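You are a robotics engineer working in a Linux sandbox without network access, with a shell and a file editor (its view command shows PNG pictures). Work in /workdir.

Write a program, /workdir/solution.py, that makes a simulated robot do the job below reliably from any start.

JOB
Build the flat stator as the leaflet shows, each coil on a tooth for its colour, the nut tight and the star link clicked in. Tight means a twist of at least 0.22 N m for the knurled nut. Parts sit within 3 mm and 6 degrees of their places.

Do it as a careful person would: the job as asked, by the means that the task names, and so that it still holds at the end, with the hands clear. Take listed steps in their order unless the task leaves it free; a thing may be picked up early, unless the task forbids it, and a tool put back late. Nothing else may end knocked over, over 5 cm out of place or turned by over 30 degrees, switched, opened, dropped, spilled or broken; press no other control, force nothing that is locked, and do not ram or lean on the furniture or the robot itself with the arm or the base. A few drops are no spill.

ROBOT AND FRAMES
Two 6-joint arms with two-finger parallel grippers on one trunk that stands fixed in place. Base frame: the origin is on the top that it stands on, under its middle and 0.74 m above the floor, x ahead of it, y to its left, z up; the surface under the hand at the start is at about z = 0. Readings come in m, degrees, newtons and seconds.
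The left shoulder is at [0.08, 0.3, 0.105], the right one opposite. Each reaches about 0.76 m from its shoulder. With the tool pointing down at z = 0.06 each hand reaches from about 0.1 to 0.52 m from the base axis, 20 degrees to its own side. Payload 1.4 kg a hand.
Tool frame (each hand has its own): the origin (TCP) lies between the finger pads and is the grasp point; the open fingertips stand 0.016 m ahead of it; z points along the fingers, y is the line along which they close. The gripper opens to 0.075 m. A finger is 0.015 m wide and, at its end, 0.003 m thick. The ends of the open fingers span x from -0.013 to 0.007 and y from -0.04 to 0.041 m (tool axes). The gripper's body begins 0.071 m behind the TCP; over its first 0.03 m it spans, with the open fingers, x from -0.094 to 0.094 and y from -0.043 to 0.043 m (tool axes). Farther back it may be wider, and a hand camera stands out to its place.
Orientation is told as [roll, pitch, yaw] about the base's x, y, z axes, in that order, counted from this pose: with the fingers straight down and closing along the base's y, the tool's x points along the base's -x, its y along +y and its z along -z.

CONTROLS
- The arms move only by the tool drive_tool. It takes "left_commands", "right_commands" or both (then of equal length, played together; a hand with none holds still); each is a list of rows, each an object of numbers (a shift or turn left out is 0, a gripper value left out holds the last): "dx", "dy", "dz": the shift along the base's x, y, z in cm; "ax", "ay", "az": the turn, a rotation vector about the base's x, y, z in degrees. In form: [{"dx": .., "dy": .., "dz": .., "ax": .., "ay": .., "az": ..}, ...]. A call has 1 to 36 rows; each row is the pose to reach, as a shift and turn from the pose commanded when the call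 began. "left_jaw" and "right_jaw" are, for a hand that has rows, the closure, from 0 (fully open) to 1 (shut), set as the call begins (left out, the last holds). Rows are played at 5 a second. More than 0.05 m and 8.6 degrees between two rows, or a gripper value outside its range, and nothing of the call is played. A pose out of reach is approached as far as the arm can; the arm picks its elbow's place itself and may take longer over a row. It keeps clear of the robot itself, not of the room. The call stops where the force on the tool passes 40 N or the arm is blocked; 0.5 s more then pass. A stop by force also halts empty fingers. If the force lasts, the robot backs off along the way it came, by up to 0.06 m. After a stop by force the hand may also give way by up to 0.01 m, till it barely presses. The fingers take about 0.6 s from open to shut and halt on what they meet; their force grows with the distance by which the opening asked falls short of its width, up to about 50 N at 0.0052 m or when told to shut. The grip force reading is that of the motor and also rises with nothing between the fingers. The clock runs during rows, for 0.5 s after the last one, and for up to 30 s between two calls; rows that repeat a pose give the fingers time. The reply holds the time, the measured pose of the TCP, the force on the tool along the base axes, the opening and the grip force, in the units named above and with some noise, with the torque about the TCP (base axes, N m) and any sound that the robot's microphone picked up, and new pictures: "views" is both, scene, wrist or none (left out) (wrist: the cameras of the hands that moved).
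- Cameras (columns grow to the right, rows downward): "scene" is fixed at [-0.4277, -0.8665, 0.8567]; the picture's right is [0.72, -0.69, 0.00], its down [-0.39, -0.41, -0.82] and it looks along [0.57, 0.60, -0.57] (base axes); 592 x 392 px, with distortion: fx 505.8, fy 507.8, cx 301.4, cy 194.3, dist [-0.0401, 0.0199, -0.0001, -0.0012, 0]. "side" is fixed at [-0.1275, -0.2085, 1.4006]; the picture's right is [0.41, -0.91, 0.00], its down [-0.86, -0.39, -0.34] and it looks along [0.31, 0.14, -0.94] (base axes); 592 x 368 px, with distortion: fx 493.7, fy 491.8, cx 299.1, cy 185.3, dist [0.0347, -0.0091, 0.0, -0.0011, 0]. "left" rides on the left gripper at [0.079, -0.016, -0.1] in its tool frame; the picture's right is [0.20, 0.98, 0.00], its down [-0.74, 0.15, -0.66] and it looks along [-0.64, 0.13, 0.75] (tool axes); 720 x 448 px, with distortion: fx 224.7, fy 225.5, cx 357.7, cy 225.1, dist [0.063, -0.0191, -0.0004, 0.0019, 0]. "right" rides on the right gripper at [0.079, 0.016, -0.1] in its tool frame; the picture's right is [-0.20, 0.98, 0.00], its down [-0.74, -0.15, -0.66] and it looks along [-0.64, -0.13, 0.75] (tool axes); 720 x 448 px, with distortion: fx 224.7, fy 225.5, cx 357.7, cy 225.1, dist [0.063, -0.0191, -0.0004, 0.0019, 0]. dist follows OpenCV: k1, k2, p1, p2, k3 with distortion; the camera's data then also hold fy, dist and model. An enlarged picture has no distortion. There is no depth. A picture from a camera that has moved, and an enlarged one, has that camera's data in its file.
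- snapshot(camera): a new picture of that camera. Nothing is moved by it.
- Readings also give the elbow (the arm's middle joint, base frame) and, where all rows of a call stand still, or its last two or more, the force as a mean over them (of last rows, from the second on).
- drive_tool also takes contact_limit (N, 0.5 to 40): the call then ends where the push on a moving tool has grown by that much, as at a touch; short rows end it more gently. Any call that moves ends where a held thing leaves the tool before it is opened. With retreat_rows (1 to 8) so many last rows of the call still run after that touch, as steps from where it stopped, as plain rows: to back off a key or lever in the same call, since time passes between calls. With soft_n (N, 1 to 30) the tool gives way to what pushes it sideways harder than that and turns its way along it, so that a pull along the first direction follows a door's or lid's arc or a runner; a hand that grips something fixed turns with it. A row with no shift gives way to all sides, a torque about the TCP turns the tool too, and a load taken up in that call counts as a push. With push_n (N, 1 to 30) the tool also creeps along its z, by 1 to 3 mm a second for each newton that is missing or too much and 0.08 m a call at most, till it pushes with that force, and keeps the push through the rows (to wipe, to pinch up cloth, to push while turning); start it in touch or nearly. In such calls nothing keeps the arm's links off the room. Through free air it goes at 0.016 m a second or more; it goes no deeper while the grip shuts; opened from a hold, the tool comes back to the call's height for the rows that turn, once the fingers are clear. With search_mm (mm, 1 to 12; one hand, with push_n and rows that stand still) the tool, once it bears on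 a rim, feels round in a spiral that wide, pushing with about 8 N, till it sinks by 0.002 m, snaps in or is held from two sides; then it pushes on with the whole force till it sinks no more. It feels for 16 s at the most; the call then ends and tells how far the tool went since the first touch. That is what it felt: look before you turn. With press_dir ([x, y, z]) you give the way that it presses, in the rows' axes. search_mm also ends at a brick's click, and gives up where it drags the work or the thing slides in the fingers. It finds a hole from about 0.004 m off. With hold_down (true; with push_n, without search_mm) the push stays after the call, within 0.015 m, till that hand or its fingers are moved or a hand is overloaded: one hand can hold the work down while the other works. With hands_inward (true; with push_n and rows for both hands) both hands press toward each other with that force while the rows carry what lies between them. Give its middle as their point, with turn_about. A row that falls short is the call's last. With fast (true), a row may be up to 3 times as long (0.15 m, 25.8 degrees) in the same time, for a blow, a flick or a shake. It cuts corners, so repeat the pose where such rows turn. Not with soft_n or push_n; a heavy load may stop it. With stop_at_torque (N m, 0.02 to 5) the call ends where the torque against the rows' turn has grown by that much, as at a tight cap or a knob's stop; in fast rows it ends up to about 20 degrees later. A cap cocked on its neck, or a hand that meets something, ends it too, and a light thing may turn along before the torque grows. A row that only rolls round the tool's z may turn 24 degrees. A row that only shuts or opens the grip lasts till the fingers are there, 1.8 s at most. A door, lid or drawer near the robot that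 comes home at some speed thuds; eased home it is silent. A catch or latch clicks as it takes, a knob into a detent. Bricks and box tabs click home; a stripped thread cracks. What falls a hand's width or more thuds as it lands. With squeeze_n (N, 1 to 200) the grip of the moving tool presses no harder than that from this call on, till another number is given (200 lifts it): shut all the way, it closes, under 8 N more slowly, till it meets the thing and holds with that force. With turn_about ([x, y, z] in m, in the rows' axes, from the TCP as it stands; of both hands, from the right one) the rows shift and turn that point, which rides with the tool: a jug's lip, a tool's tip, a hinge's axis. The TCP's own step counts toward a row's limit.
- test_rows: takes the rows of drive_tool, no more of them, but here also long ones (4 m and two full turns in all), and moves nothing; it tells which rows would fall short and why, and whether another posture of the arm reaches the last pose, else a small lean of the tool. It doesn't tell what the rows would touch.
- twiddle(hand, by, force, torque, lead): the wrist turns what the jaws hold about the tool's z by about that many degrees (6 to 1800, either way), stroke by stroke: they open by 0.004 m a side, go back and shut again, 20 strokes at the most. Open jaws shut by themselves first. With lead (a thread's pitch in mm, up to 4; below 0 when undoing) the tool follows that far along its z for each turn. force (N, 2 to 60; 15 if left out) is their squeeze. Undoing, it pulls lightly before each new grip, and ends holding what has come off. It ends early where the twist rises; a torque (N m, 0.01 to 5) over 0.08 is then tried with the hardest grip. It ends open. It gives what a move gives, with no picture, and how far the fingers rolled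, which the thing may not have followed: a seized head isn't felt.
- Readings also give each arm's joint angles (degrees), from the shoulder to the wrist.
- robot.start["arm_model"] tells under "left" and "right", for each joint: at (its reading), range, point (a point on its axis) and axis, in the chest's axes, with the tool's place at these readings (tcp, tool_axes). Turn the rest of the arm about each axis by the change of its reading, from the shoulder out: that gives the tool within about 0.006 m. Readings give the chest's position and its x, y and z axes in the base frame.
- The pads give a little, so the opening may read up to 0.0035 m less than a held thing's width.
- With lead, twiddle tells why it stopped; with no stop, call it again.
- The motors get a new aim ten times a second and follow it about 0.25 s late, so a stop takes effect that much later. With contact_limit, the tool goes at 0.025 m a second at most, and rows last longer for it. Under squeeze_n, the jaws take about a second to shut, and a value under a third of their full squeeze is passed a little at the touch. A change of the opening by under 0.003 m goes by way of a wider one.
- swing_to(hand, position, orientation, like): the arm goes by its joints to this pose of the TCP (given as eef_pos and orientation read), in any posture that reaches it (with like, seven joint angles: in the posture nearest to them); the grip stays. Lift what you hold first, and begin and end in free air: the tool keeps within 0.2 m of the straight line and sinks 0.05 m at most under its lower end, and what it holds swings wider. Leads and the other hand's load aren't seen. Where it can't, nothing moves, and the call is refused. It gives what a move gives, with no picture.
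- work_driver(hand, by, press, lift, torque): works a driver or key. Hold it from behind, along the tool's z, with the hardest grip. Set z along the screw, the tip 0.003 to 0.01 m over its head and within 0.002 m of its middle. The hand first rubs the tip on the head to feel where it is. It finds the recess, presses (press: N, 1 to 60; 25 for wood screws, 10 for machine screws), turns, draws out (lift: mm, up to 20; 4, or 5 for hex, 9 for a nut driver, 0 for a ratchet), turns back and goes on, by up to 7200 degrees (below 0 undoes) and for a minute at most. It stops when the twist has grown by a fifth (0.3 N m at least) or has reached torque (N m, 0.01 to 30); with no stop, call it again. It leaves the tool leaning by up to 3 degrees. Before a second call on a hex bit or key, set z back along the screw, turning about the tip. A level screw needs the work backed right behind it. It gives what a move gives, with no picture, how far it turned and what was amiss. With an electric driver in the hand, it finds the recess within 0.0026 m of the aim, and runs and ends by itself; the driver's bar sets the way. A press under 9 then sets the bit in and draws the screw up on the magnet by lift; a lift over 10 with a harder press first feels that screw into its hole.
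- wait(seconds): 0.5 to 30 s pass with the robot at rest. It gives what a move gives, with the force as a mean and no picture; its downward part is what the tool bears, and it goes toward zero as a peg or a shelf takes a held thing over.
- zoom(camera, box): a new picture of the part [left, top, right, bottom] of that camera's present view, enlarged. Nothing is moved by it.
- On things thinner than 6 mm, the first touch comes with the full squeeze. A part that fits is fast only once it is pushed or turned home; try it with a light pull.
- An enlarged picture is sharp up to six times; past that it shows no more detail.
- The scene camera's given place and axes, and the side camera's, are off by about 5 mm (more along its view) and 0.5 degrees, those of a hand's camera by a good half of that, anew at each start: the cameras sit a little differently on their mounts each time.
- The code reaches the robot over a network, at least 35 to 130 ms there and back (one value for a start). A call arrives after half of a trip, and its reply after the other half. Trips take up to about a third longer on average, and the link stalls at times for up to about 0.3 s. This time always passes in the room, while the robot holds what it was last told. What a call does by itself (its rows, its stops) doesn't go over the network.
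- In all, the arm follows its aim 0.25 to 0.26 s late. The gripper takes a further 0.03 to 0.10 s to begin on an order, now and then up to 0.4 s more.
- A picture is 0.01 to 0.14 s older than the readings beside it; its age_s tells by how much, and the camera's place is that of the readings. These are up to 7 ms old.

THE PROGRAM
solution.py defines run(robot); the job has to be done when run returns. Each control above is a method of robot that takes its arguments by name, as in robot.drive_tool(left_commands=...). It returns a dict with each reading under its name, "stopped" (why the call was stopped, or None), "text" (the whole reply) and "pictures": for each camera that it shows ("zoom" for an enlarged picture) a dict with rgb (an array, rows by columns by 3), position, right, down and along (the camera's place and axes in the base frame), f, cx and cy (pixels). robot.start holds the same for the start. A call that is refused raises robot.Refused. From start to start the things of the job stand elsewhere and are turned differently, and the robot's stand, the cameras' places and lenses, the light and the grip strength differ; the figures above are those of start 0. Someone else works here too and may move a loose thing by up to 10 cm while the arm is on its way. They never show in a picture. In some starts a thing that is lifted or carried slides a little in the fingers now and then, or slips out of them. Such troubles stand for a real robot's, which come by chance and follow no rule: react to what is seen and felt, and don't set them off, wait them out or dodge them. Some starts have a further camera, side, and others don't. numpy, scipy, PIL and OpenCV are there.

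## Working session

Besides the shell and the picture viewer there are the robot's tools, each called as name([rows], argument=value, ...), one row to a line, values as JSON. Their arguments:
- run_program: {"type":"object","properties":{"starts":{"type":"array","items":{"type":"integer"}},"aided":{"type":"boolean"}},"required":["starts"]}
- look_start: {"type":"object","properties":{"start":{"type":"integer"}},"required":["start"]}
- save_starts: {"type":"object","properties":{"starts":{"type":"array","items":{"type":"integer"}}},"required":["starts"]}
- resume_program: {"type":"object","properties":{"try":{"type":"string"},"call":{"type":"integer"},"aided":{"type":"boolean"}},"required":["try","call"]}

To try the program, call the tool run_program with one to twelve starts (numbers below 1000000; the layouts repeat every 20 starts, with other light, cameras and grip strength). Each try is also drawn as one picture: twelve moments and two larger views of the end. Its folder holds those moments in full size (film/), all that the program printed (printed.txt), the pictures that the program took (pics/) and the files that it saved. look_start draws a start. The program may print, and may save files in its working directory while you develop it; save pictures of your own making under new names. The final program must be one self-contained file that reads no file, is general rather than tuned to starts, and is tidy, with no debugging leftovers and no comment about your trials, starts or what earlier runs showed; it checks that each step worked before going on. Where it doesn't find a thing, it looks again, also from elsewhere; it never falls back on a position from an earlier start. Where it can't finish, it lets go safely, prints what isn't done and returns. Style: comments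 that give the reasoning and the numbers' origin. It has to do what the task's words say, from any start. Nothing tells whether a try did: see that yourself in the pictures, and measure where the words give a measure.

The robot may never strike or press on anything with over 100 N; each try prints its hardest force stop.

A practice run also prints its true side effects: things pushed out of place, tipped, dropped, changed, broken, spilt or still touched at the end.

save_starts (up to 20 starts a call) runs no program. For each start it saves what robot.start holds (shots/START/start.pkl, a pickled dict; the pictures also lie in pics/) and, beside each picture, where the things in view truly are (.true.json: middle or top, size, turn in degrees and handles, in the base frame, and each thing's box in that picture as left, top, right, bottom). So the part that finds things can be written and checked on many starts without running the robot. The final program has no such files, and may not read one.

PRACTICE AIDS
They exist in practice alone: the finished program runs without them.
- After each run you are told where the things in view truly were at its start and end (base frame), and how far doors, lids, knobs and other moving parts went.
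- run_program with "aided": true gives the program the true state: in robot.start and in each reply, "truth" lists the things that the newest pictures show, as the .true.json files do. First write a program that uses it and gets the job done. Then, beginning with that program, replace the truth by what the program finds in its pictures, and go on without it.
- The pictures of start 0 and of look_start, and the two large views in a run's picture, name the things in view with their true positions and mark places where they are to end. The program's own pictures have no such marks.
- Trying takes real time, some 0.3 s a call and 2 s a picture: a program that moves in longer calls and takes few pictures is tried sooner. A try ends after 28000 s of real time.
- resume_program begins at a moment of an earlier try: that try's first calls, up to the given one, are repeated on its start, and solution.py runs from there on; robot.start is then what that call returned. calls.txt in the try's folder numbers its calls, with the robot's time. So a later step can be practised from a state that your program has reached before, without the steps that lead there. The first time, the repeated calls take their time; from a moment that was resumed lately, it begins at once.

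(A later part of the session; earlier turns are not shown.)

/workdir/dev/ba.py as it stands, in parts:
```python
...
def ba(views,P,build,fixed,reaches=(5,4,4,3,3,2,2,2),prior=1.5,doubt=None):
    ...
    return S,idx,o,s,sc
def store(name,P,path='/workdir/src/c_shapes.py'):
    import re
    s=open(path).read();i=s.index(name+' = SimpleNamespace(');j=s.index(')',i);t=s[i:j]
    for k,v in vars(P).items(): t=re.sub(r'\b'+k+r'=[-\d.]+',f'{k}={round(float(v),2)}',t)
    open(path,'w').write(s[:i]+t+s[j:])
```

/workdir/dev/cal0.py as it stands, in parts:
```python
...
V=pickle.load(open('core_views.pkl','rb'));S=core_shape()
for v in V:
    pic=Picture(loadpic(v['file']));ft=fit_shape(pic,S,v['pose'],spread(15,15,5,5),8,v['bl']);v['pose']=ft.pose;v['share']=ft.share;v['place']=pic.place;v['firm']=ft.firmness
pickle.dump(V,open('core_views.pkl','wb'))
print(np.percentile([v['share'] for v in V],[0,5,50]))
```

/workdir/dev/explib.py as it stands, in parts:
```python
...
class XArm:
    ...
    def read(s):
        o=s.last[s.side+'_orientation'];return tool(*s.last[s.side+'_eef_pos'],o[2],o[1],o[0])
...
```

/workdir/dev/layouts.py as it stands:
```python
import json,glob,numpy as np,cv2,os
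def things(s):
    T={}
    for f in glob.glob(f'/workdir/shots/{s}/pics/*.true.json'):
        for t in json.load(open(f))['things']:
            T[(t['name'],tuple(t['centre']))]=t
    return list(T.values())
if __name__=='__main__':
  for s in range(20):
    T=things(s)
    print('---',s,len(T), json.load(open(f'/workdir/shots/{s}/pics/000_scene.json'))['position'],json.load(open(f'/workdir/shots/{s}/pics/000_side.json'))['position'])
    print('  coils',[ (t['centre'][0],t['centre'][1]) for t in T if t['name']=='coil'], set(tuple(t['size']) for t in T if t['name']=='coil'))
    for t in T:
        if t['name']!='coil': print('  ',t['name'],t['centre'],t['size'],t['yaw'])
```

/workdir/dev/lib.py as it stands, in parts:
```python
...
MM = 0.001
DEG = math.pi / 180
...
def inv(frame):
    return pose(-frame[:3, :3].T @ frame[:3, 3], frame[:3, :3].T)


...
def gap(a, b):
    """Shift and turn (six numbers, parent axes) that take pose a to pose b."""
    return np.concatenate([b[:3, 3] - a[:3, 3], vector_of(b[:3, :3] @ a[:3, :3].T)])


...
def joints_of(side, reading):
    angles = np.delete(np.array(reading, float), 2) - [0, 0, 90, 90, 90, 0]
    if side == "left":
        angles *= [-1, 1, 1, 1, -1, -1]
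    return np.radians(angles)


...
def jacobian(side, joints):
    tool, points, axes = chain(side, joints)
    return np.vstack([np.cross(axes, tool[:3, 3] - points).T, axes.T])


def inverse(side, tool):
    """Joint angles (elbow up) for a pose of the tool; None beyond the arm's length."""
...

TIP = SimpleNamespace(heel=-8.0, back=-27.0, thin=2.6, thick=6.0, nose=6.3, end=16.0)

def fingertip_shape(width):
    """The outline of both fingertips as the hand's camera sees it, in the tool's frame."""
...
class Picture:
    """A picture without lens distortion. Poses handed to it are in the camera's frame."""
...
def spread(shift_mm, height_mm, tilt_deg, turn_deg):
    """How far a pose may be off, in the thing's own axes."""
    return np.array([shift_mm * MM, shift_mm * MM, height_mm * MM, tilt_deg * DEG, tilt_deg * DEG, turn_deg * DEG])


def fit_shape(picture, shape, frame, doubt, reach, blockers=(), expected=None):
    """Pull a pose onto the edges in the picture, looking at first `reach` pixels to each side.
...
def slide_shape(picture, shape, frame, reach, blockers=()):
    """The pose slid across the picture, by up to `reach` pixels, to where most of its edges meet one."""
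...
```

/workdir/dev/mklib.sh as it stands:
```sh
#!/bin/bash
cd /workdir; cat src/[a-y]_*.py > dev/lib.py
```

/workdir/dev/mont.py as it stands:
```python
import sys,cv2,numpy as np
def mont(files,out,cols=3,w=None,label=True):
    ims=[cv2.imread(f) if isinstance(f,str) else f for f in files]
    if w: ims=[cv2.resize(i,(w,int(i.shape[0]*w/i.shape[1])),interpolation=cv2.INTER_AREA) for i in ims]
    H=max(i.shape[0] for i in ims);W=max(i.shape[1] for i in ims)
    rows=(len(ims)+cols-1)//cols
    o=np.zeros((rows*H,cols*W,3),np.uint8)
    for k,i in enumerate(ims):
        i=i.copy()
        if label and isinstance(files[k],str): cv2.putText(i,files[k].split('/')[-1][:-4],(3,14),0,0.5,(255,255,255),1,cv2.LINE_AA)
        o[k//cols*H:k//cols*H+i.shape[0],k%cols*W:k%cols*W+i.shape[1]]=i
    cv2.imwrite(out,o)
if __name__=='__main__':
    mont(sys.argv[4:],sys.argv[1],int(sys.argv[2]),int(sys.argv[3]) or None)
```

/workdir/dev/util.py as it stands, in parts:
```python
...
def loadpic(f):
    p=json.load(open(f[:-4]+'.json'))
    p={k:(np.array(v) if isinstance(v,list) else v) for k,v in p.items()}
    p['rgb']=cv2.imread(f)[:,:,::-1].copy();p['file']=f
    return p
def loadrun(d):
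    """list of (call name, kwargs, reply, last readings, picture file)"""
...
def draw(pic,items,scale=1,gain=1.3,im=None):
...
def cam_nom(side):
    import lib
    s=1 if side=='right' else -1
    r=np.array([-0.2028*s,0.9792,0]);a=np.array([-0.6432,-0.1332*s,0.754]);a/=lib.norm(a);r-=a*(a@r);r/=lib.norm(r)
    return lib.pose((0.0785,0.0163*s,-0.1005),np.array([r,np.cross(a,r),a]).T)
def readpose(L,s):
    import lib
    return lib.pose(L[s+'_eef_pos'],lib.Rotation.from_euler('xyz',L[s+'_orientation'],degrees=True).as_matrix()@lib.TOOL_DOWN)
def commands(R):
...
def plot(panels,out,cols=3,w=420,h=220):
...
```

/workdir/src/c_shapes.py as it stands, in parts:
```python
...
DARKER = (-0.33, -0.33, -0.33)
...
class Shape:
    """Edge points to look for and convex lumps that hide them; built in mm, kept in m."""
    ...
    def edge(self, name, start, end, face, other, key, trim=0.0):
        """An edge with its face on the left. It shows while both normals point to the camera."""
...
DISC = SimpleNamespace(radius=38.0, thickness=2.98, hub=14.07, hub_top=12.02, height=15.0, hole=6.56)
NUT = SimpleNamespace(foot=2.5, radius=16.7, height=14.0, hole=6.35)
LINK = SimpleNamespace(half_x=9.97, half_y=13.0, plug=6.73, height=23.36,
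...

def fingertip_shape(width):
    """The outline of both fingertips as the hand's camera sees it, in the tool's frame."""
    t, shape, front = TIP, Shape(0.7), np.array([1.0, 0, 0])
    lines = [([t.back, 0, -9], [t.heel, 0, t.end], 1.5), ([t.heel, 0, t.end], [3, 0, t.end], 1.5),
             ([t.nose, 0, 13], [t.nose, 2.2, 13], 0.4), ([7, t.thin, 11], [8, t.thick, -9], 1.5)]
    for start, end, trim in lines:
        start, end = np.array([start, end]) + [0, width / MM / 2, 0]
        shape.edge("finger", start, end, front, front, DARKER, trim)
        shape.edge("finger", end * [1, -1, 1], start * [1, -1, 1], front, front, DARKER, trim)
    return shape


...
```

View /workdir/start0/pics/000_side.png

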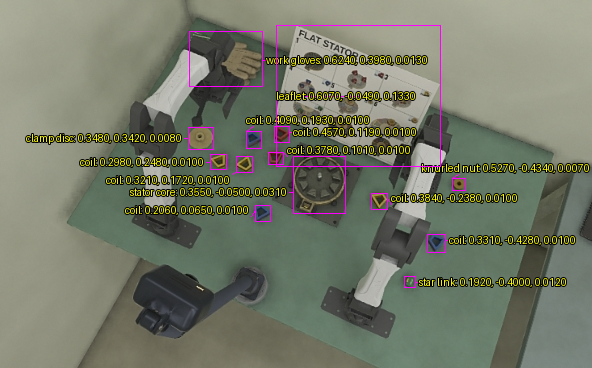

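View /workdir/start0/pics/000_right.png

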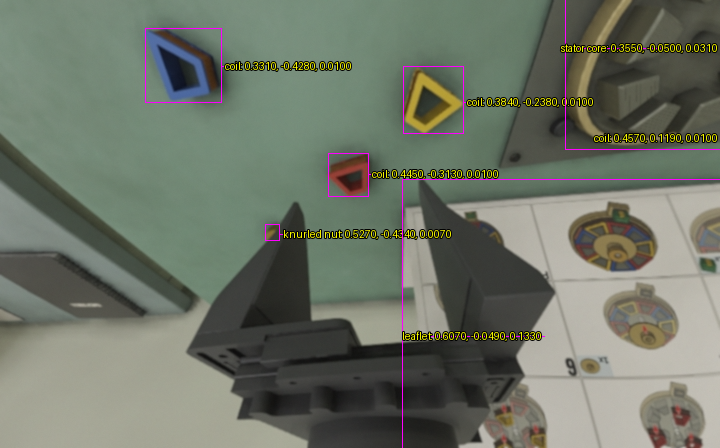

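```bash
cd /workdir/dev && python3 layouts.py | cut -c1-260 | grep -v gloves
```

```text
--- 0 15 [-0.4277, -0.8665, 0.8567] [-0.1275, -0.2085, 1.4006]
  coils [(0.457, 0.119), (0.384, -0.238), (0.409, 0.193), (0.445, -0.313), (0.321, 0.172), (0.206, 0.065), (0.378, 0.101), (0.298, 0.248), (0.331, -0.428)] {(0.034, 0.047, 0.02)}
   clamp disc [0.348, 0.342, 0.008] [0.076, 0.076, 0.015] 23.0
   knurled nut [0.527, -0.434, 0.007] [0.034, 0.034, 0.014] 43.0
   star link [0.192, -0.4, 0.012] [0.026, 0.02, 0.024] 178.0
   stator core [0.355, -0.05, 0.031] [0.154, 0.181, 0.054] -90.0
   leaflet [0.607, -0.049, 0.133] [0.42, 0.193, 0.265] -92.0
--- 1 15 [-0.1731, 0.4625, 0.9604] [0.0432, -0.1145, 1.1091]
  coils [(0.128, 0.224), (0.327, -0.122), (0.32, 0.295), (0.469, -0.116), (0.175, 0.11), (0.397, -0.346), (0.251, 0.367), (0.49, 0.149), (0.188, -0.244)] {(0.034, 0.047, 0.02)}
   clamp disc [0.417, 0.448, 0.008] [0.076, 0.076, 0.015] 68.0
   knurled nut [0.404, -0.153, 0.007] [0.034, 0.034, 0.014] -4.0
   star link [0.55, -0.214, 0.012] [0.026, 0.02, 0.024] 99.0
   stator core [0.355, 0.05, 0.031] [0.154, 0.181, 0.054] -90.0
   leaflet [0.632, 0.05, 0.133] [0.42, 0.193, 0.265] -90.0
--- 2 15 [-0.2657, 0.4146, 0.8976] [0.4313, 0.0587, 1.0392]
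  coils [(0.074, 0.127), (0.134, -0.233), (0.208, 0.294), (0.21, -0.342), (0.11, -0.027), (0.33, -0.2), (0.354, 0.094), (0.396, -0.053), (0.219, -0.209)] {(0.034, 0.047, 0.02)}
   clamp disc [0.352, 0.356, 0.008] [0.076, 0.076, 0.015] -28.0
   knurled nut [0.316, -0.339, 0.007] [0.034, 0.034, 0.014] 0.0
   star link [0.372, -0.263, 0.012] [0.026, 0.02, 0.024] 176.0
   leaflet [0.536, -0.034, 0.133] [0.42, 0.193, 0.265] -90.0
   stator core [0.255, -0.05, 0.031] [0.154, 0.181, 0.054] -90.0
--- 3 15 [-0.223, -0.7586, 0.7224] [-0.013, 0.2063, 1.049]
  coils [(0.382, 0.065), (0.275, -0.259), (0.292, 0.175), (0.373, -0.267), (0.389, 0.173), (0.374, -0.474), (0.09, 0.139), (0.455, 0.209), (0.154, -0.347)] {(0.034, 0.047, 0.02)}
   clamp disc [0.176, -0.043, 0.008] [0.076, 0.076, 0.015] 39.0
   knurled nut [0.453, -0.398, 0.007] [0.034, 0.034, 0.014] 100.0
   star link [0.433, -0.317, 0.012] [0.026, 0.02, 0.024] -15.0
   stator core [0.355, -0.1, 0.031] [0.154, 0.181, 0.054] -90.0
   leaflet [0.596, -0.086, 0.133] [0.42, 0.193, 0.265] -87.0
--- 4 15 [0.0547, -0.6775, 0.9477] [-0.1514, -0.2882, 1.4417]
  coils [(0.163, 0.056), (0.411, -0.263), (0.471, 0.247), (0.591, -0.44), (0.233, 0.043), (0.161, -0.386), (0.417, 0.079), (0.36, 0.176), (0.516, -0.345)] {(0.034, 0.047, 0.02)}
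   clamp disc [0.246, 0.225, 0.008] [0.076, 0.076, 0.015] 138.0
   knurled nut [0.369, -0.44, 0.007] [0.034, 0.034, 0.014] -57.0
   star link [0.426, -0.393, 0.012] [0.026, 0.02, 0.024] -111.0
   stator core [0.355, -0.1, 0.031] [0.154, 0.181, 0.054] -90.0
   leaflet [0.627, -0.084, 0.133] [0.42, 0.193, 0.265] -88.0
--- 5 15 [-0.3163, -0.4656, 1.2164] [-0.1066, 0.1585, 1.4386]
  coils [(0.271, 0.2), (0.446, -0.092), (0.314, 0.347), (0.163, -0.088), (0.477, 0.195), (0.5, 0.025), (0.48, 0.483), (0.353, 0.468), (0.222, -0.218)] {(0.034, 0.047, 0.02)}
   clamp disc [0.371, 0.25, 0.008] [0.076, 0.076, 0.015] 155.0
   knurled nut [0.374, -0.148, 0.007] [0.034, 0.034, 0.014] -103.0
   star link [0.45, -0.283, 0.012] [0.026, 0.02, 0.024] -40.0
   stator core [0.355, 0.05, 0.031] [0.154, 0.181, 0.054] -90.0
   leaflet [0.632, 0.05, 0.133] [0.42, 0.193, 0.265] -90.0
--- 6 15 [-0.4753, -0.8883, 0.7982] [0.0122, 0.1663, 1.0842]
  coils [(0.431, 0.186), (0.124, 0.06), (0.141, 0.357), (0.313, -0.375), (0.395, 0.252), (0.196, -0.246), (0.124, 0.208), (0.291, 0.261), (0.404, -0.233)] {(0.034, 0.047, 0.02)}
   clamp disc [0.316, 0.399, 0.008] [0.076, 0.076, 0.015] -85.0
   knurled nut [0.363, -0.134, 0.007] [0.034, 0.034, 0.014] -73.0
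   star link [0.359, -0.298, 0.012] [0.026, 0.02, 0.024] 123.0
   stator core [0.305, 0.05, 0.031] [0.154, 0.181, 0.054] -90.0
   leaflet [0.58, 0.067, 0.133] [0.42, 0.193, 0.265] -90.0
--- 7 15 [-0.3801, -0.6611, 1.0609] [-0.049, -0.2027, 1.411]
  coils [(0.304, 0.261), (0.241, -0.27), (0.489, -0.027), (0.411, -0.404), (0.125, 0.216), (0.474, -0.225), (0.438, 0.213), (0.219, 0.153), (0.192, 0.031)] {(0.034, 0.047, 0.02)}
   clamp disc [0.376, 0.39, 0.008] [0.076, 0.076, 0.015] 144.0
   knurled nut [0.384, -0.15, 0.007] [0.034, 0.034, 0.014] 131.0
   star link [0.398, -0.275, 0.012] [0.026, 0.02, 0.024] 136.0
   stator core [0.355, 0.0, 0.031] [0.154, 0.181, 0.054] -90.0
   leaflet [0.63, -0.014, 0.133] [0.42, 0.193, 0.265] -90.0
--- 8 15 [-0.2244, -0.7029, 0.7549] [-0.0732, 0.0477, 1.0521]
  coils [(0.361, 0.267), (0.438, -0.15), (0.113, 0.024), (0.262, -0.305), (0.437, 0.02), (0.255, 0.008), (0.117, 0.158), (0.36, 0.026), (0.151, -0.26)] {(0.034, 0.047, 0.02)}
   clamp disc [0.404, 0.137, 0.008] [0.076, 0.076, 0.015] 120.0
   knurled nut [0.268, -0.495, 0.007] [0.034, 0.034, 0.014] -92.0
   star link [0.337, -0.393, 0.012] [0.026, 0.02, 0.024] -140.0
   leaflet [0.575, -0.213, 0.133] [0.42, 0.193, 0.265] -90.0
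   stator core [0.305, -0.15, 0.031] [0.154, 0.181, 0.054] -90.0
--- 9 15 [-0.0796, 0.4192, 0.9546] [0.3037, -0.2135, 1.132]
  coils [(0.212, -0.105), (0.501, -0.422), (0.132, 0.116), (0.614, -0.332), (0.268, 0.033), (0.136, -0.218), (0.136, -0.052), (0.393, 0.058), (0.418, -0.295)] {(0.034, 0.047, 0.02)}
   clamp disc [0.305, 0.305, 0.008] [0.076, 0.076, 0.015] 137.0
   knurled nut [0.377, -0.427, 0.007] [0.034, 0.034, 0.014] -57.0
   star link [0.492, -0.16, 0.012] [0.026, 0.02, 0.024] -48.0
   stator core [0.355, -0.1, 0.031] [0.154, 0.181, 0.054] -90.0
   leaflet [0.628, -0.077, 0.133] [0.42, 0.193, 0.265] -89.0
--- 10 15 [-0.307, -0.5066, 0.6425] [0.031, -0.0604, 1.0464]
  coils [(0.153, 0.225), (0.021, -0.125), (0.373, 0.207), (0.127, -0.179), (0.301, 0.418), (0.324, -0.237), (0.269, 0.328), (0.14, -0.021), (0.392, -0.11)] {(0.034, 0.047, 0.02)}
   clamp disc [0.383, 0.318, 0.008] [0.076, 0.076, 0.015] -7.0
   knurled nut [0.238, -0.113, 0.007] [0.034, 0.034, 0.014] 94.0
   star link [0.306, -0.146, 0.012] [0.026, 0.02, 0.024] -23.0
   leaflet [0.57, 0.077, 0.133] [0.42, 0.193, 0.265] -87.0
   stator core [0.305, 0.05, 0.031] [0.154, 0.181, 0.054] -90.0
--- 11 15 [-0.0572, 0.0346, 1.3675] [0.4428, 0.0854, 1.0404]
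  coils [(0.491, -0.086), (0.448, -0.296), (0.136, 0.073), (0.46, -0.366), (0.366, 0.046), (0.201, -0.096), (0.294, 0.084), (0.061, 0.133), (0.229, -0.458)] {(0.034, 0.047, 0.02)}
   clamp disc [0.415, 0.256, 0.008] [0.076, 0.076, 0.015] 121.0
   knurled nut [0.315, -0.321, 0.007] [0.034, 0.034, 0.014] 145.0
   star link [0.204, -0.196, 0.012] [0.026, 0.02, 0.024] 48.0
   stator core [0.355, -0.1, 0.031] [0.154, 0.181, 0.054] -90.0
   leaflet [0.634, -0.095, 0.133] [0.42, 0.193, 0.265] -90.0
--- 12 15 [-0.2297, 0.4277, 0.8384] [0.0522, -0.0613, 1.078]
  coils [(0.161, 0.221), (0.087, -0.107), (0.157, 0.048), (0.398, -0.202), (0.376, 0.134), (0.319, -0.159), (0.246, 0.373), (0.413, 0.222), (0.483, -0.237)] {(0.034, 0.047, 0.02)}
   clamp disc [0.346, 0.362, 0.008] [0.076, 0.076, 0.015] 173.0
   knurled nut [0.314, -0.316, 0.007] [0.034, 0.034, 0.014] 146.0
   star link [0.3, -0.425, 0.012] [0.026, 0.02, 0.024] -88.0
   stator core [0.355, 0.0, 0.031] [0.154, 0.181, 0.054] -90.0
   leaflet [0.632, 0.0, 0.133] [0.42, 0.193, 0.265] -90.0
--- 13 15 [-0.3081, -0.7109, 1.1834] [-0.1332, -0.1312, 1.4316]
  coils [(0.172, -0.051), (0.191, -0.224), (0.18, 0.045), (0.518, -0.418), (0.397, 0.328), (0.291, -0.398), (0.203, 0.151), (0.398, 0.245), (0.432, -0.44)] {(0.034, 0.047, 0.02)}
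   clamp disc [0.258, 0.275, 0.008] [0.076, 0.076, 0.015] -153.0
   knurled nut [0.32, -0.483, 0.007] [0.034, 0.034, 0.014] 110.0
   star link [0.32, -0.241, 0.012] [0.026, 0.02, 0.024] -54.0
   stator core [0.355, -0.1, 0.031] [0.154, 0.181, 0.054] -90.0
   leaflet [0.591, -0.089, 0.133] [0.42, 0.193, 0.265] -96.0
--- 14 15 [-0.4421, -1.2876, 1.0056] [0.0182, -0.0342, 1.0155]
  coils [(0.212, 0.028), (0.16, -0.103), (0.311, 0.078), (0.261, -0.277), (0.5, -0.002), (0.209, -0.437), (0.411, 0.217), (0.138, -0.036), (0.477, -0.334)] {(0.034, 0.047, 0.02)}
   clamp disc [0.444, 0.114, 0.008] [0.076, 0.076, 0.015] 51.0
   knurled nut [0.169, -0.301, 0.007] [0.034, 0.034, 0.014] -10.0
   star link [0.254, -0.337, 0.012] [0.026, 0.02, 0.024] -76.0
   stator core [0.355, -0.1, 0.031] [0.154, 0.181, 0.054] -90.0
   leaflet [0.632, -0.1, 0.133] [0.42, 0.193, 0.265] -90.0
--- 15 15 [-0.0886, -0.0041, 0.6288] [0.3755, -0.175, 1.1399]
  coils [(0.322, 0.112), (0.516, -0.454), (0.209, 0.179), (0.303, -0.421), (0.35, 0.274), (0.202, -0.25), (0.431, 0.069), (0.164, 0.004), (0.531, -0.384)] {(0.034, 0.047, 0.02)}
   clamp disc [0.452, 0.323, 0.008] [0.076, 0.076, 0.015] 48.0
   knurled nut [0.448, -0.256, 0.007] [0.034, 0.034, 0.014] 6.0
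   star link [0.307, -0.263, 0.012] [0.026, 0.02, 0.024] 43.0
   stator core [0.355, -0.1, 0.031] [0.154, 0.181, 0.054] -90.0
   leaflet [0.6, -0.082, 0.133] [0.42, 0.193, 0.265] -86.0
--- 16 15 [0.3561, -1.1094, 0.825] [-0.0682, 0.1086, 1.0403]
  coils [(0.218, -0.165), (0.164, -0.239), (0.311, 0.085), (0.375, -0.244), (0.244, 0.184), (0.156, -0.056), (0.34, 0.147), (0.209, 0.088), (0.33, -0.315)] {(0.034, 0.047, 0.02)}
   clamp disc [0.247, 0.292, 0.008] [0.076, 0.076, 0.015] -80.0
   knurled nut [0.508, -0.336, 0.007] [0.034, 0.034, 0.014] -12.0
   star link [0.456, -0.355, 0.012] [0.026, 0.02, 0.024] -55.0
   stator core [0.355, -0.1, 0.031] [0.154, 0.181, 0.054] -90.0
   leaflet [0.586, -0.065, 0.133] [0.42, 0.193, 0.265] -91.0
--- 17 15 [-0.2685, -0.457, 0.6939] [-0.0873, -0.0797, 1.3523]
  coils [(0.311, 0.288), (0.169, -0.043), (0.237, 0.321), (0.17, -0.212), (0.45, 0.218), (0.291, -0.152), (0.207, 0.222), (0.345, 0.17), (0.404, -0.259)] {(0.034, 0.047, 0.02)}
   clamp disc [0.439, 0.324, 0.008] [0.076, 0.076, 0.015] -76.0
   knurled nut [0.493, 0.073, 0.007] [0.034, 0.034, 0.014] -163.0
   star link [0.465, -0.168, 0.012] [0.026, 0.02, 0.024] -179.0
   stator core [0.355, 0.0, 0.031] [0.154, 0.181, 0.054] -90.0
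   leaflet [0.632, 0.0, 0.133] [0.42, 0.193, 0.265] -90.0
--- 18 15 [-0.204, -0.8204, 1.1522] [0.0383, 0.1687, 1.0591]
  coils [(0.143, 0.254), (0.345, -0.455), (0.438, 0.093), (0.291, -0.279), (0.338, 0.182), (0.179, -0.142), (0.442, 0.236), (0.221, 0.111), (0.486, -0.396)] {(0.034, 0.047, 0.02)}
   clamp disc [0.31, 0.093, 0.008] [0.076, 0.076, 0.015] -2.0
   knurled nut [0.392, -0.302, 0.007] [0.034, 0.034, 0.014] -146.0
   star link [0.12, -0.149, 0.012] [0.026, 0.02, 0.024] -12.0
   stator core [0.355, -0.1, 0.031] [0.154, 0.181, 0.054] -90.0
   leaflet [0.612, -0.061, 0.133] [0.42, 0.193, 0.265] -86.0
--- 19 15 [0.5522, -0.5618, 0.9651] [-0.0581, 0.0976, 1.071]
  coils [(0.18, -0.062), (0.62, -0.364), (0.322, 0.294), (0.464, -0.258), (0.353, 0.218), (0.366, -0.462), (0.137, 0.133), (0.344, 0.097), (0.404, -0.329)] {(0.034, 0.047, 0.02)}
   clamp disc [0.459, 0.234, 0.008] [0.076, 0.076, 0.015] 85.0
   knurled nut [0.184, -0.239, 0.007] [0.034, 0.034, 0.014] -138.0
   star link [0.452, -0.397, 0.012] [0.026, 0.02, 0.024] -50.0
   stator core [0.355, -0.1, 0.031] [0.154, 0.181, 0.054] -90.0
   leaflet [0.621, -0.073, 0.133] [0.42, 0.193, 0.265] -89.0
```

```bash
cd /workdir && python3 - <<'E'
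import re
p='src/c_shapes.py';s=open(p).read()
s=re.sub(r'TIP = SimpleNamespace\(.*\)','TIP = SimpleNamespace(heel=-8.0, back=-27.0, thin=2.6, thick=6.0, nose=6.3, end=16.0)',s)
s=s.replace('''        shape.edge("finger", start, end, front, front, DARKER, trim)
        shape.edge("finger", end * [1, -1, 1], start * [1, -1, 1], front, front, DARKER, trim)''','''        shape.edge("finger", end, start, front, front, DARKER, trim)
        shape.edge("finger", start * [1, -1, 1], end * [1, -1, 1], front, front, DARKER, trim)''')
s=s.replace('NUT = SimpleNamespace(foot=2.5, radius=16.7, height=14.0, hole=6.35)','NUT = SimpleNamespace(foot=3.59, radius=16.83, height=14.0, hole=6.14)')
open(p,'w').write(s)
E
dev/mklib.sh && cd dev && python3 fing.py
```

```text
0.88 0.88 0.91 0.91 0.91 0.91 0.89 0.9 0.82 0.81 0.91 0.9 heel=-4.64(0.12), back=-24.88(0.12), thin=3.62(0.07), thick=6.41(0.08)
  finger: n 1824 found 0.92 mean -0.04 mad 0.29 str 19.1
006_start2/p left 0.0751 [ 2.94 -3.19 -0.43] [ 0.56 -0.01 -0.24]
006_start2/p left 0.0752 [ 2.93 -3.19 -0.42] [ 0.56 -0.01 -0.24]
006_start2/p right 0.0752 [-2.47 -1.94  4.51] [-0.1  -0.07 -0.14]
006_start2/p right 0.075 [-2.47 -1.94  4.51] [-0.1  -0.07 -0.14]
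006_start22/ left 0.0749 [3.6  2.44 2.26] [ 0.31 -0.05 -0.1 ]
006_start22/ left 0.0752 [3.61 2.43 2.27] [ 0.31 -0.06 -0.1 ]
006_start22/ right 0.075 [-0.79  1.21  0.94] [-0.14 -0.05 -0.18]
006_start22/ right 0.0751 [-0.76  1.22  0.91] [-0.14 -0.05 -0.18]
006_start10/ left 0.075 [2.22 0.   1.85] [ 0.25 -0.09  0.02]
006_start10/ left 0.0749 [2.24 0.04 1.85] [ 0.26 -0.09  0.03]
006_start10/ right 0.0749 [ 2.54 -1.43  2.25] [-0.03 -0.04 -0.2 ]
006_start10/ right 0.0752 [ 2.55 -1.43  2.26] [-0.03 -0.04 -0.2 ]
39 [0.35 0.   2.92] [2.71 1.57 2.79]
```

View /workdir/dev/m.png

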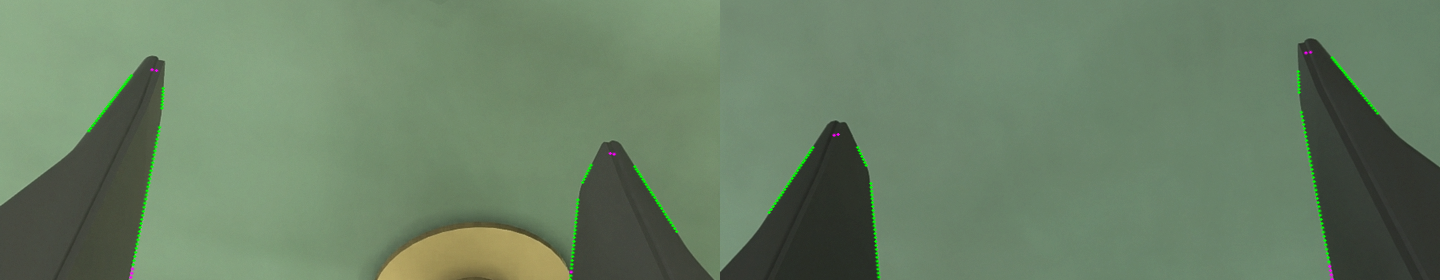

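```bash
cd /workdir/dev && cat > fing.py <<'E'
from ba import *
TIP.heel,TIP.back,TIP.thin,TIP.thick=-6.5,-26.5,3.1,5.8
V=[];S=fingertip_shape(0.075)
for d in ['006_start2','006_start22','006_start10']:
    for n,kw,r,last,f in loadrun('../runs/'+d):
        if n=='zoom' and kw['camera'] in('left','right') and last[kw['camera']+'_width']>0.07 and r['pictures']['zoom']['f']>600:
            side=kw['camera'];pic=Picture(loadpic(f));F0=inv(cam_nom(side));F=slide_shape(pic,S,F0,40);F[:3,:3]=F0[:3,:3]
            ft=fit_shape(pic,S,F,spread(4,4,.15,.15),20,expected=F0);V.append(dict(file=f,pic=pic,pose=ft.pose,bl=[],expected=F0,side=side,w=last[side+'_width']));print(round(ft.share,2),end=' ')
print(pic.f)
S=ba(V,TIP,lambda:fingertip_shape(0.075),['nose','end'],(12,12,8,6,5,4,3,3,2,2),doubt=spread(2.5,2.5,.15,.15))[0];store('TIP',TIP)
for v in V[::2]: g=gap(cam_nom(v['side']),inv(v['pose']));print(v['file'][8:20],v['side'],v['w'],g[:3]/MM,g[3:]/DEG)
G=[]
for s in range(20):
    for side in('left','right'):
        pic=Picture(loadpic(f'../shots/{s}/pics/000_{side}.png'));F0=inv(cam_nom(side));F=slide_shape(pic,S,F0,12);F[:3,:3]=F0[:3,:3]
        ft=fit_shape(pic,S,F,spread(30,30,.15,.15),6,expected=F0)
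        if ft.share>.85: G.append(gap(cam_nom(side),inv(ft.pose))[:3]/MM)
print(len(G),np.mean(G,0),np.std(G,0))
mont([draw(v['pic'],[(S,v['pose'],[])])[50:330] for v in V[::6]],'m.png',2)
E
python3 fing.py
```

```text
0.82 0.79 0.92 0.92 0.97 0.97 0.92 0.93 0.85 0.84 0.92 0.92 834.4
heel=-4.42(0.12), back=-24.84(0.11), thin=3.78(0.06), thick=6.58(0.06)
  finger: n 1800 found 0.91 mean -0.06 mad 0.38 str 19.1
006_start2/p left 0.0751 [ 3.36 -3.6  -0.59] [ 0.32 -0.01 -0.17]
006_start2/p right 0.0752 [-2.23 -1.55  4.18] [ 0.01 -0.02 -0.06]
006_start22/ left 0.0749 [3.92 2.15 1.96] [ 0.18 -0.01 -0.1 ]
006_start22/ right 0.075 [-0.54  1.73  0.67] [-0.01 -0.01 -0.07]
006_start10/ left 0.075 [ 2.47 -0.4   1.52] [ 0.11 -0.02 -0.03]
006_start10/ right 0.0749 [ 2.83 -1.01  1.96] [ 0.06 -0.01 -0.09]
39 [0.73 0.03 2.66] [2.74 1.6  2.8 ]
```

View /workdir/dev/m.png

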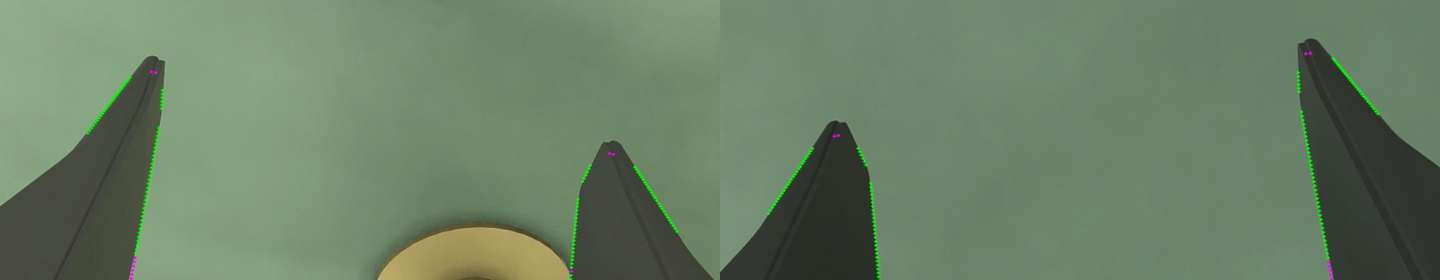

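```bash
cd /workdir/dev && python3 - <<'E'
s=open('fing.py').read()
s=s.replace("TIP.heel,TIP.back,TIP.thin,TIP.thick=-6.5,-26.5,3.1,5.8\n","")
s=s.replace("print(pic.f)\n","""for v in V:
    C=inv(v['pose']);C[:3,3]-=np.array([0.73,0,2.66])*MM;v['pose']=v['expected']=inv(C)
ba(V,TIP,lambda:fingertip_shape(0.075),[],(16,12,12,8,6,5,4,3,3,2,2),prior=5,doubt=spread(.01,.01,.001,.001))
for v in V: v['expected']=inv(cam_nom(v['side']))
""").replace("(12,12,8,6,5,4,3,3,2,2),doubt=spread(2.5","(3,3,2,2),doubt=spread(2.5").replace("['nose','end']","['nose','heel']")
open('fing.py','w').write(s)
E
./mklib.sh; python3 fing.py
```

```text
0.95 0.95 0.97 0.97 0.97 0.97 0.97 0.97 0.89 0.89 0.97 0.97 heel=-4.95(0.08), back=-23.73(0.09), thin=2.75(0.03), thick=5.70(0.03), nose=6.43(0.06), end=13.33(0.05)
  finger: n 1704 found 0.82 mean -0.23 mad 0.41 str 19.6
back=-22.44(0.17), thin=3.02(0.04), thick=5.84(0.04), end=12.64(0.14)
  finger: n 1680 found 0.95 mean -0.06 mad 0.34 str 19.3
006_start2/p left 0.0751 [ 3.12 -3.57 -3.82] [ 0.35 -0.01 -0.2 ]
006_start2/p right 0.0752 [-2.42 -1.62  0.92] [-0.03 -0.03 -0.05]
006_start22/ left 0.0749 [ 3.69  2.21 -1.32] [ 0.21 -0.02 -0.1 ]
006_start22/ right 0.075 [-0.75  1.65 -2.59] [-0.05 -0.02 -0.05]
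006_start10/ left 0.075 [ 2.22 -0.34 -1.76] [ 0.14 -0.02 -0.05]
006_start10/ right 0.0749 [ 2.63 -1.1  -1.29] [ 0.01 -0.03 -0.07]
39 [ 0.51  0.04 -0.65] [2.72 1.6  2.81]
```

View /workdir/dev/m.png

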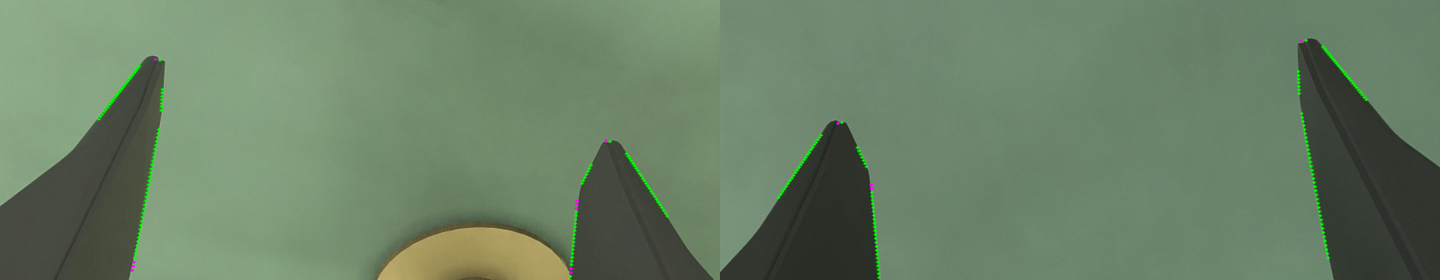

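```bash
cd /workdir && python3 - <<'E'
import re
p='src/c_shapes.py';s=open(p).read()
i=s.index('TIP = SimpleNamespace');j=s.index('    for start, end, trim in lines:')
s=s[:i]+'''def fingertip_shape(width):
    """The outline of both fingertips as the hand's camera sees it, in the tool's frame."""
    shape, front = Shape(0.7), np.array([1.0, 0, 0])
    lines = [([-23.4, 0, -7.8], [-5.9, 0, 13.8], 1.5), ([-5.9, 0, 13.8], [2, 0, 13.8], 1.5),
             ([5.4, 0, 14.2], [5.4, 2.2, 14.2], 0.4), ([6, 3.0, 12.2], [7, 5.8, -7.8], 1.5)]
'''+s[j:]
open(p,'w').write(s)
E
dev/mklib.sh; cd dev; cat > stiff.py <<'E'
from util import *;from lib import *
P=[]
for d in ['006_start2','006_start22','006_start10']:
    R=loadrun('../runs/'+d);C=commands(R)
    for side in('left','right'):
        E=[];T=[];D=[];qp=None;Q=[]
        for (n,kw,r,last,f),c in zip(R,C):
            if n=='drive_tool' and side+'_commands' in kw and side in c and 'refused' not in r:
                q=inverse(side,readpose(r,side));qc=inverse(side,c[side])
                if q is None or qc is None: continue
                if qp is not None and abs(qc-q).max()<2*DEG:
                    E.append(qc-q);T.append(-jacobian(side,q).T@np.r_[r[side+'_force'],r[side+'_ft_torque']]);D.append(q-qp);Q.append(q)
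                qp=q
        E,T,D,Q=map(np.array,(E,T,D,Q))
        print(d,side,len(E),'K',np.array([np.polyfit(E[:,j],T[:,j],1)[0] for j in range(6)]).round(0))
        up=np.array([np.median(E[D[:,j]>1*DEG,j]) for j in range(6)])/DEG;dn=np.array([np.median(E[D[:,j]<-1*DEG,j]) for j in range(6)])/DEG
        print('   lag',(up-dn)/2,'sag',(up+dn)/2,'sd',np.array([np.std(E[D[:,j]>1*DEG,j]) for j in range(6)])/DEG)
        if d=='006_start22' and side=='right':
            P=[(f'J{j+1} lead vs move',[(np.clip(D[:,j]/DEG,-8,8),E[:,j]/DEG)]) for j in range(6)]+[(f'J{j+1} torque vs lead',[(E[:,j]/DEG,T[:,j])]) for j in range(6)]
plot(P,'m.png',3,400,170)
E
python3 stiff.py 2>&1 | grep -v -i warn; ls ../runs/006_start2/pics | head -20
```

```text
006_start2 left 72 K [-18. -56.  59. -94.   7.  -4.]
   lag [-0.02  0.18  0.18  0.22  0.2   0.32] sag [-0.05  0.08 -0.1   0.04 -0.01 -0.06] sd [0.12 0.25 0.36 0.3  0.12 0.15]
006_start2 right 72 K [ 18. -23.   6. -21.   2.   4.]
   lag [0.02 0.06 0.03 0.09 0.29 0.3 ] sag [-0.03  0.01  0.02 -0.1   0.04 -0.05] sd [0.09 0.17 0.21 0.22 0.12 0.13]
006_start22 left 72 K [  44.  -70.   70. -101.   -1.   -2.]
   lag [0.03 0.16 0.14 0.17 0.23 0.32] sag [-0.01  0.02 -0.07  0.02  0.02  0.02] sd [0.09 0.19 0.29 0.24 0.12 0.16]
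006_start22 right 72 K [ 12. -41.  77. -48.   3.  -0.]
   lag [0.02 0.11 0.05 0.19 0.27 0.31] sag [ 0.02 -0.01  0.01 -0.04  0.04 -0.01] sd [0.11 0.15 0.18 0.12 0.1  0.16]
006_start10 left 72 K [  2. -26.  30. -53.   5.   5.]
   lag [0.07 0.24 0.15 0.23 0.27 0.29] sag [ 0.02 -0.03 -0.06  0.02  0.01  0.02] sd [0.14 0.26 0.44 0.28 0.13 0.18]
006_start10 right 40 K [  7. -10.   7. -16.   4.  -6.]
   lag [0.06 0.3  0.26 0.25 0.3  0.28] sag [-0.   -0.07  0.01  0.01 -0.01 -0.01] sd [0.14 0.35 0.38 0.37 0.12 0.18]
000_left.json
000_left.png
000_right.json
000_right.png
000_scene.json
000_scene.png
000_side.json
000_side.png
006_zoom.json
006_zoom.png
007_zoom.json
007_zoom.png
008_zoom.json
008_zoom.png
009_zoom.json
009_zoom.png
010_zoom.json
010_zoom.png
012_zoom.json
012_zoom.png
```

View /workdir/dev/m.png

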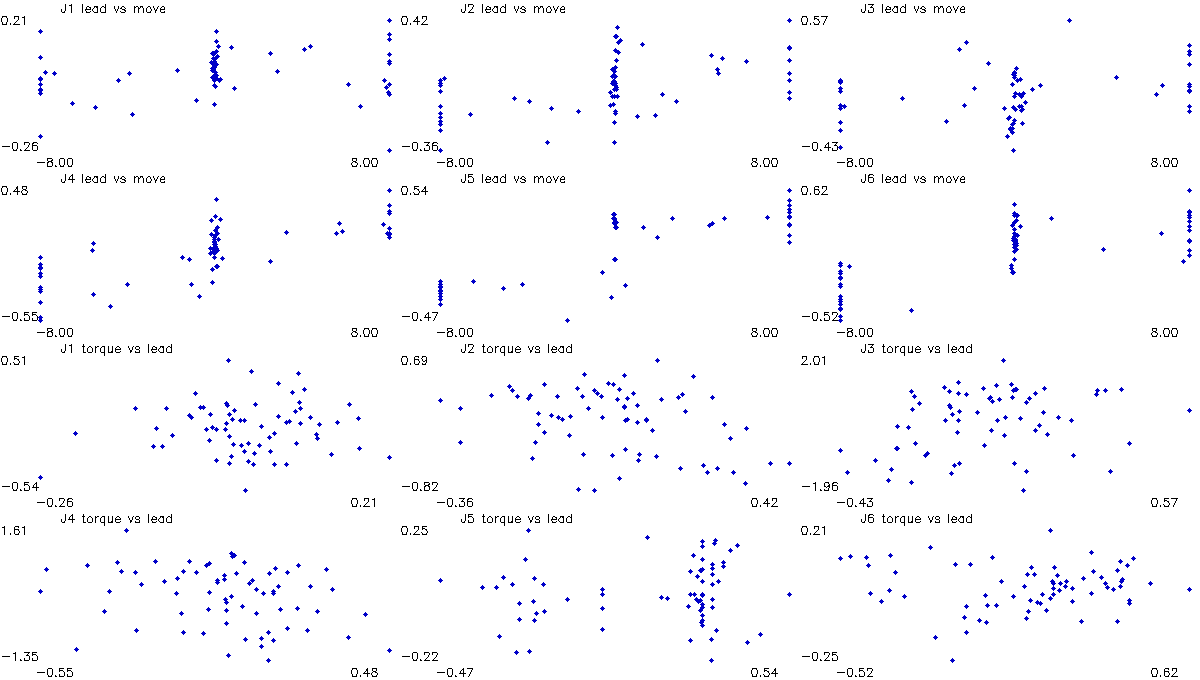

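```bash
cd /workdir/dev; cat ../exp/e3.py; cat > t.py <<'E'
from util import *;from lib import *
R=loadrun('../runs/006_start22');C=commands(R);side='right';k=0
for (n,kw,r,last,f),c in zip(R,C):
    if n=='drive_tool' and side+'_commands' in kw:
        k+=1
        if 10<k<18: print(n,len(kw[side+'_commands']),r['t'],'cmd',inverse(side,c[side])/DEG,'\n   ik',inverse(side,readpose(r,side))/DEG,'q',joints_of(side,r[side+'_joint angles'])/DEG,r[side+'_eef_pos'],r[side+'_force'],r[side+'_ft_torque'])
    if n=='zoom' and kw['camera']==side and 10<k<18:
        p=dict(r['pictures']['zoom']);p['rgb']=np.zeros((4,4,3),np.uint8);T=Picture(p).place@inv(cam_nom(side));print('  cam',inverse(side,T)/DEG,T[:3,3]/MM)
print(p)
E
python3 t.py
```

```text
def main(robot):
    tr={t['name']:t for t in robot.start['truth']}
    c=np.array(tr['stator core']['centre'])+[0.0135,0,-0.011]
    lx=tr['leaflet']['centre'][0]-0.105
    A={s:XArm(robot,s) for s in ('left','right')}
    park={'left':tool(0.22,0.28,0.12,0),'right':tool(0.2,-0.42,0.12,-40)}
    for s in A: A[s].swing(tool(0.3,0.32*(1 if s=='left' else -1),0.12));A[s].jgo(park[s])
    fixzoom(robot,'side',c,6);fixzoom(robot,'side',c,3.5);fixzoom(robot,'scene',c,5)
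    fixzoom(robot,'side',tr['leaflet']['centre'],1.5);fixzoom(robot,'scene',tr['leaflet']['centre'],1.8)
    body=np.array([[x,y,z] for x in (-0.09,0) for y in (-0.095,0.095) for z in (-0.071,)]+[[0.1,0,-0.09]])
    def ok(s,T):
        q=inverse(s,T)
        if joint_room(q)<3*DEG: return False
        _,p,a=chain(s,q)
        P=np.vstack([carry(T,body),p[4]-a[4]*0.09-[0,0,0.03]])
        return (P[:,0]<lx+P[:,2]*0.45-0.02).all() and T[2,3]>0.088
    rng=np.random.default_rng(1)
    for s,a in A.items():
        for j in (0,0.5,1,0):
            a.go(a.cmd,jaw=j,hold=4);a.aim([0,0,0][:3]+a.read()[:3,3],3.5)
        n=0
        while n<36:
            yaw=rng.uniform(-180,180);back=rng.uniform(-0.01,0.07)
            T=tool(c[0]+back*math.cos(yaw*DEG)+rng.uniform(-.04,.04),c[1]+back*math.sin(yaw*DEG)+rng.uniform(-.04,.04),rng.uniform(0.092,0.13),yaw,rng.normal()*8,rng.normal()*8)
            if not ok(s,T): continue
            q0,q1=inverse(s,a.cmd),inverse(s,T)
            if n and abs(q1[5]-q0[5])>70*DEG: continue
            if not all(ok(s,forward(s,q0+(q1-q0)*u)) for u in np.linspace(0,1,10)): continue
            a.jgo(T,jaw=0.55);a.aim(c,1.8);n+=1
        # small steps
        T=tool(c[0],c[1],0.095,70 if s=='right' else -70)
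        a.jgo(T);a.aim(c,1.8)
        for ax in range(3):
            for d in [1,1,1,1,-1,-1,-1,-1,-1,1]:
                g=np.zeros(6);g[ax]=d*MM;a.go(moved(a.cmd,g));a.aim(c,1.8)
        if s=='right':
            cam=robot.start['pictures']['scene']['position'];P=np.array([0.27,-0.12,0.2]);v=(P-cam)/norm(P-cam)
            z=np.array([0,0,-1.0]);z-=v*(v@z);z/=norm(z)
            for x in (v,-v,np.cross(v,z),-np.cross(v,z)):
                T=pose(P,np.array([x,np.cross(z,x),z]).T)
                if ok(s,T):
                    a.jgo(T,jaw=0);fixzoom(robot,'scene',P-z*0.1,2);fixzoom(robot,'scene',P-z*0.025,4.5)
        a.jgo(park[s])
drive_tool 6 139.2 cmd [  65.26    0.35   19.84  -26.9     3.01 -102.92] 
   ik [  65.29    0.7    19.54  -26.49    2.83 -102.56] q [  65.3    0.8   19.5  -26.5    2.8 -102.6] [0.2357, -0.0404, 0.105] [1.4, 3.0, 0.8] [0.0, 0.03, -0.02]
  cam [  65.17    0.93   19.07  -26.22    2.79 -102.63] [236.59 -39.71 106.  ]
drive_tool 2 140.2 cmd [ 71.86   5.53  17.13 -27.74  10.12 -98.4 ] 
   ik [ 71.96   5.41  17.23 -27.67   9.79 -98.5 ] q [ 72.    5.4  17.2 -27.6   9.8 -98.4] [0.227, -0.017, 0.0999] [-1.5, -2.5, -1.2] [-0.04, 0.05, 0.04]
  cam [ 71.82   5.55  16.8  -27.4    9.79 -98.52] [227.98 -16.54 101.09]
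drive_tool 11 143.1 cmd [ 51.02  28.33 -18.43 -10.62 -14.38 -43.75] 
   ik [ 51.04  28.35 -18.53 -10.72 -14.09 -44.02] q [ 51.   28.3 -18.4 -10.8 -14.1 -44. ] [0.2837, -0.0061, 0.1115] [-2.9, -2.5, -2.4] [-0.01, -0.01, 0.01]
  cam [ 50.96  28.5  -19.02 -10.42 -14.1  -44.01] [284.51  -5.87 112.59]
drive_tool 8 145.3 cmd [ 74.03   5.31  13.75 -24.63   4.79 -65.1 ] 
   ik [ 73.82   5.32  13.69 -24.31   4.25 -65.07] q [ 73.8   5.3  13.7 -24.3   4.2 -65.1] [0.1934, -0.0273, 0.1072] [0.7, 3.8, 1.3] [-0.05, 0.02, -0.04]
  cam [ 73.59   5.5   13.21 -24.03   4.16 -65.22] [194.61 -26.71 108.37]
drive_tool 4 146.7 cmd [ 55.35  -2.41  18.44 -25.66   3.57 -84.1 ] 
   ik [ 55.18  -2.49  18.32 -25.39   3.67 -83.96] q [ 55.2  -2.5  18.3 -25.4   3.7 -83.9] [0.2733, -0.0885, 0.125] [1.2, 2.3, 1.3] [-0.01, 0.0, -0.03]
  cam [ 55.12  -2.24  17.8  -25.1    3.68 -83.96] [274.16 -87.83 126.21]
drive_tool 5 148.4 cmd [ 66.79  14.48   7.92 -14.25  15.33 -91.57] 
   ik [ 66.65  14.38   7.84 -14.39  15.06 -91.52] q [ 66.6  14.3   7.9 -14.4  15.1 -91.5] [0.2599, -0.0532, 0.1024] [0.4, 0.7, -0.1] [0.03, -0.01, -0.05]
  cam [ 66.49  14.52   7.38 -14.12  15.06 -91.59] [261.   -52.77 103.62]
drive_tool 4 149.8 cmd [ 62.23  10.96   6.   -15.44   3.06 -89.49] 
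   ik [ 62.23  11.27   5.61 -15.08   3.3  -89.86] q [ 62.2  11.3   5.6 -15.1   3.3 -89.9] [0.2545, -0.0454, 0.1128] [-0.2, -1.3, -1.1] [0.04, -0.03, 0.06]
  cam [ 62.11  11.43   5.16 -14.84   3.27 -89.93] [255.5  -44.86 113.93]
{'position': array([ 0.31, -0.09,  0.22]), 'right': array([-0.64, -0.77,  0.02]), 'down': array([-0.6 ,  0.51,  0.61]), 'along': array([-0.48,  0.38, -0.79]), 'f': 439.2, 'cx': 378.1, 'cy': 382.4, 'age_s': 0.019, 'rgb': array([[[0, 0, 0],
        [0, 0, 0],
        [0, 0, 0],
        [0, 0, 0]],

       [[0, 0, 0],
        [0, 0, 0],
        [0, 0, 0],
        [0, 0, 0]],

       [[0, 0, 0],
        [0, 0, 0],
        [0, 0, 0],
        [0, 0, 0]],

       [[0, 0, 0],
        [0, 0, 0],
        [0, 0, 0],
        [0, 0, 0]]], dtype=uint8)}
```

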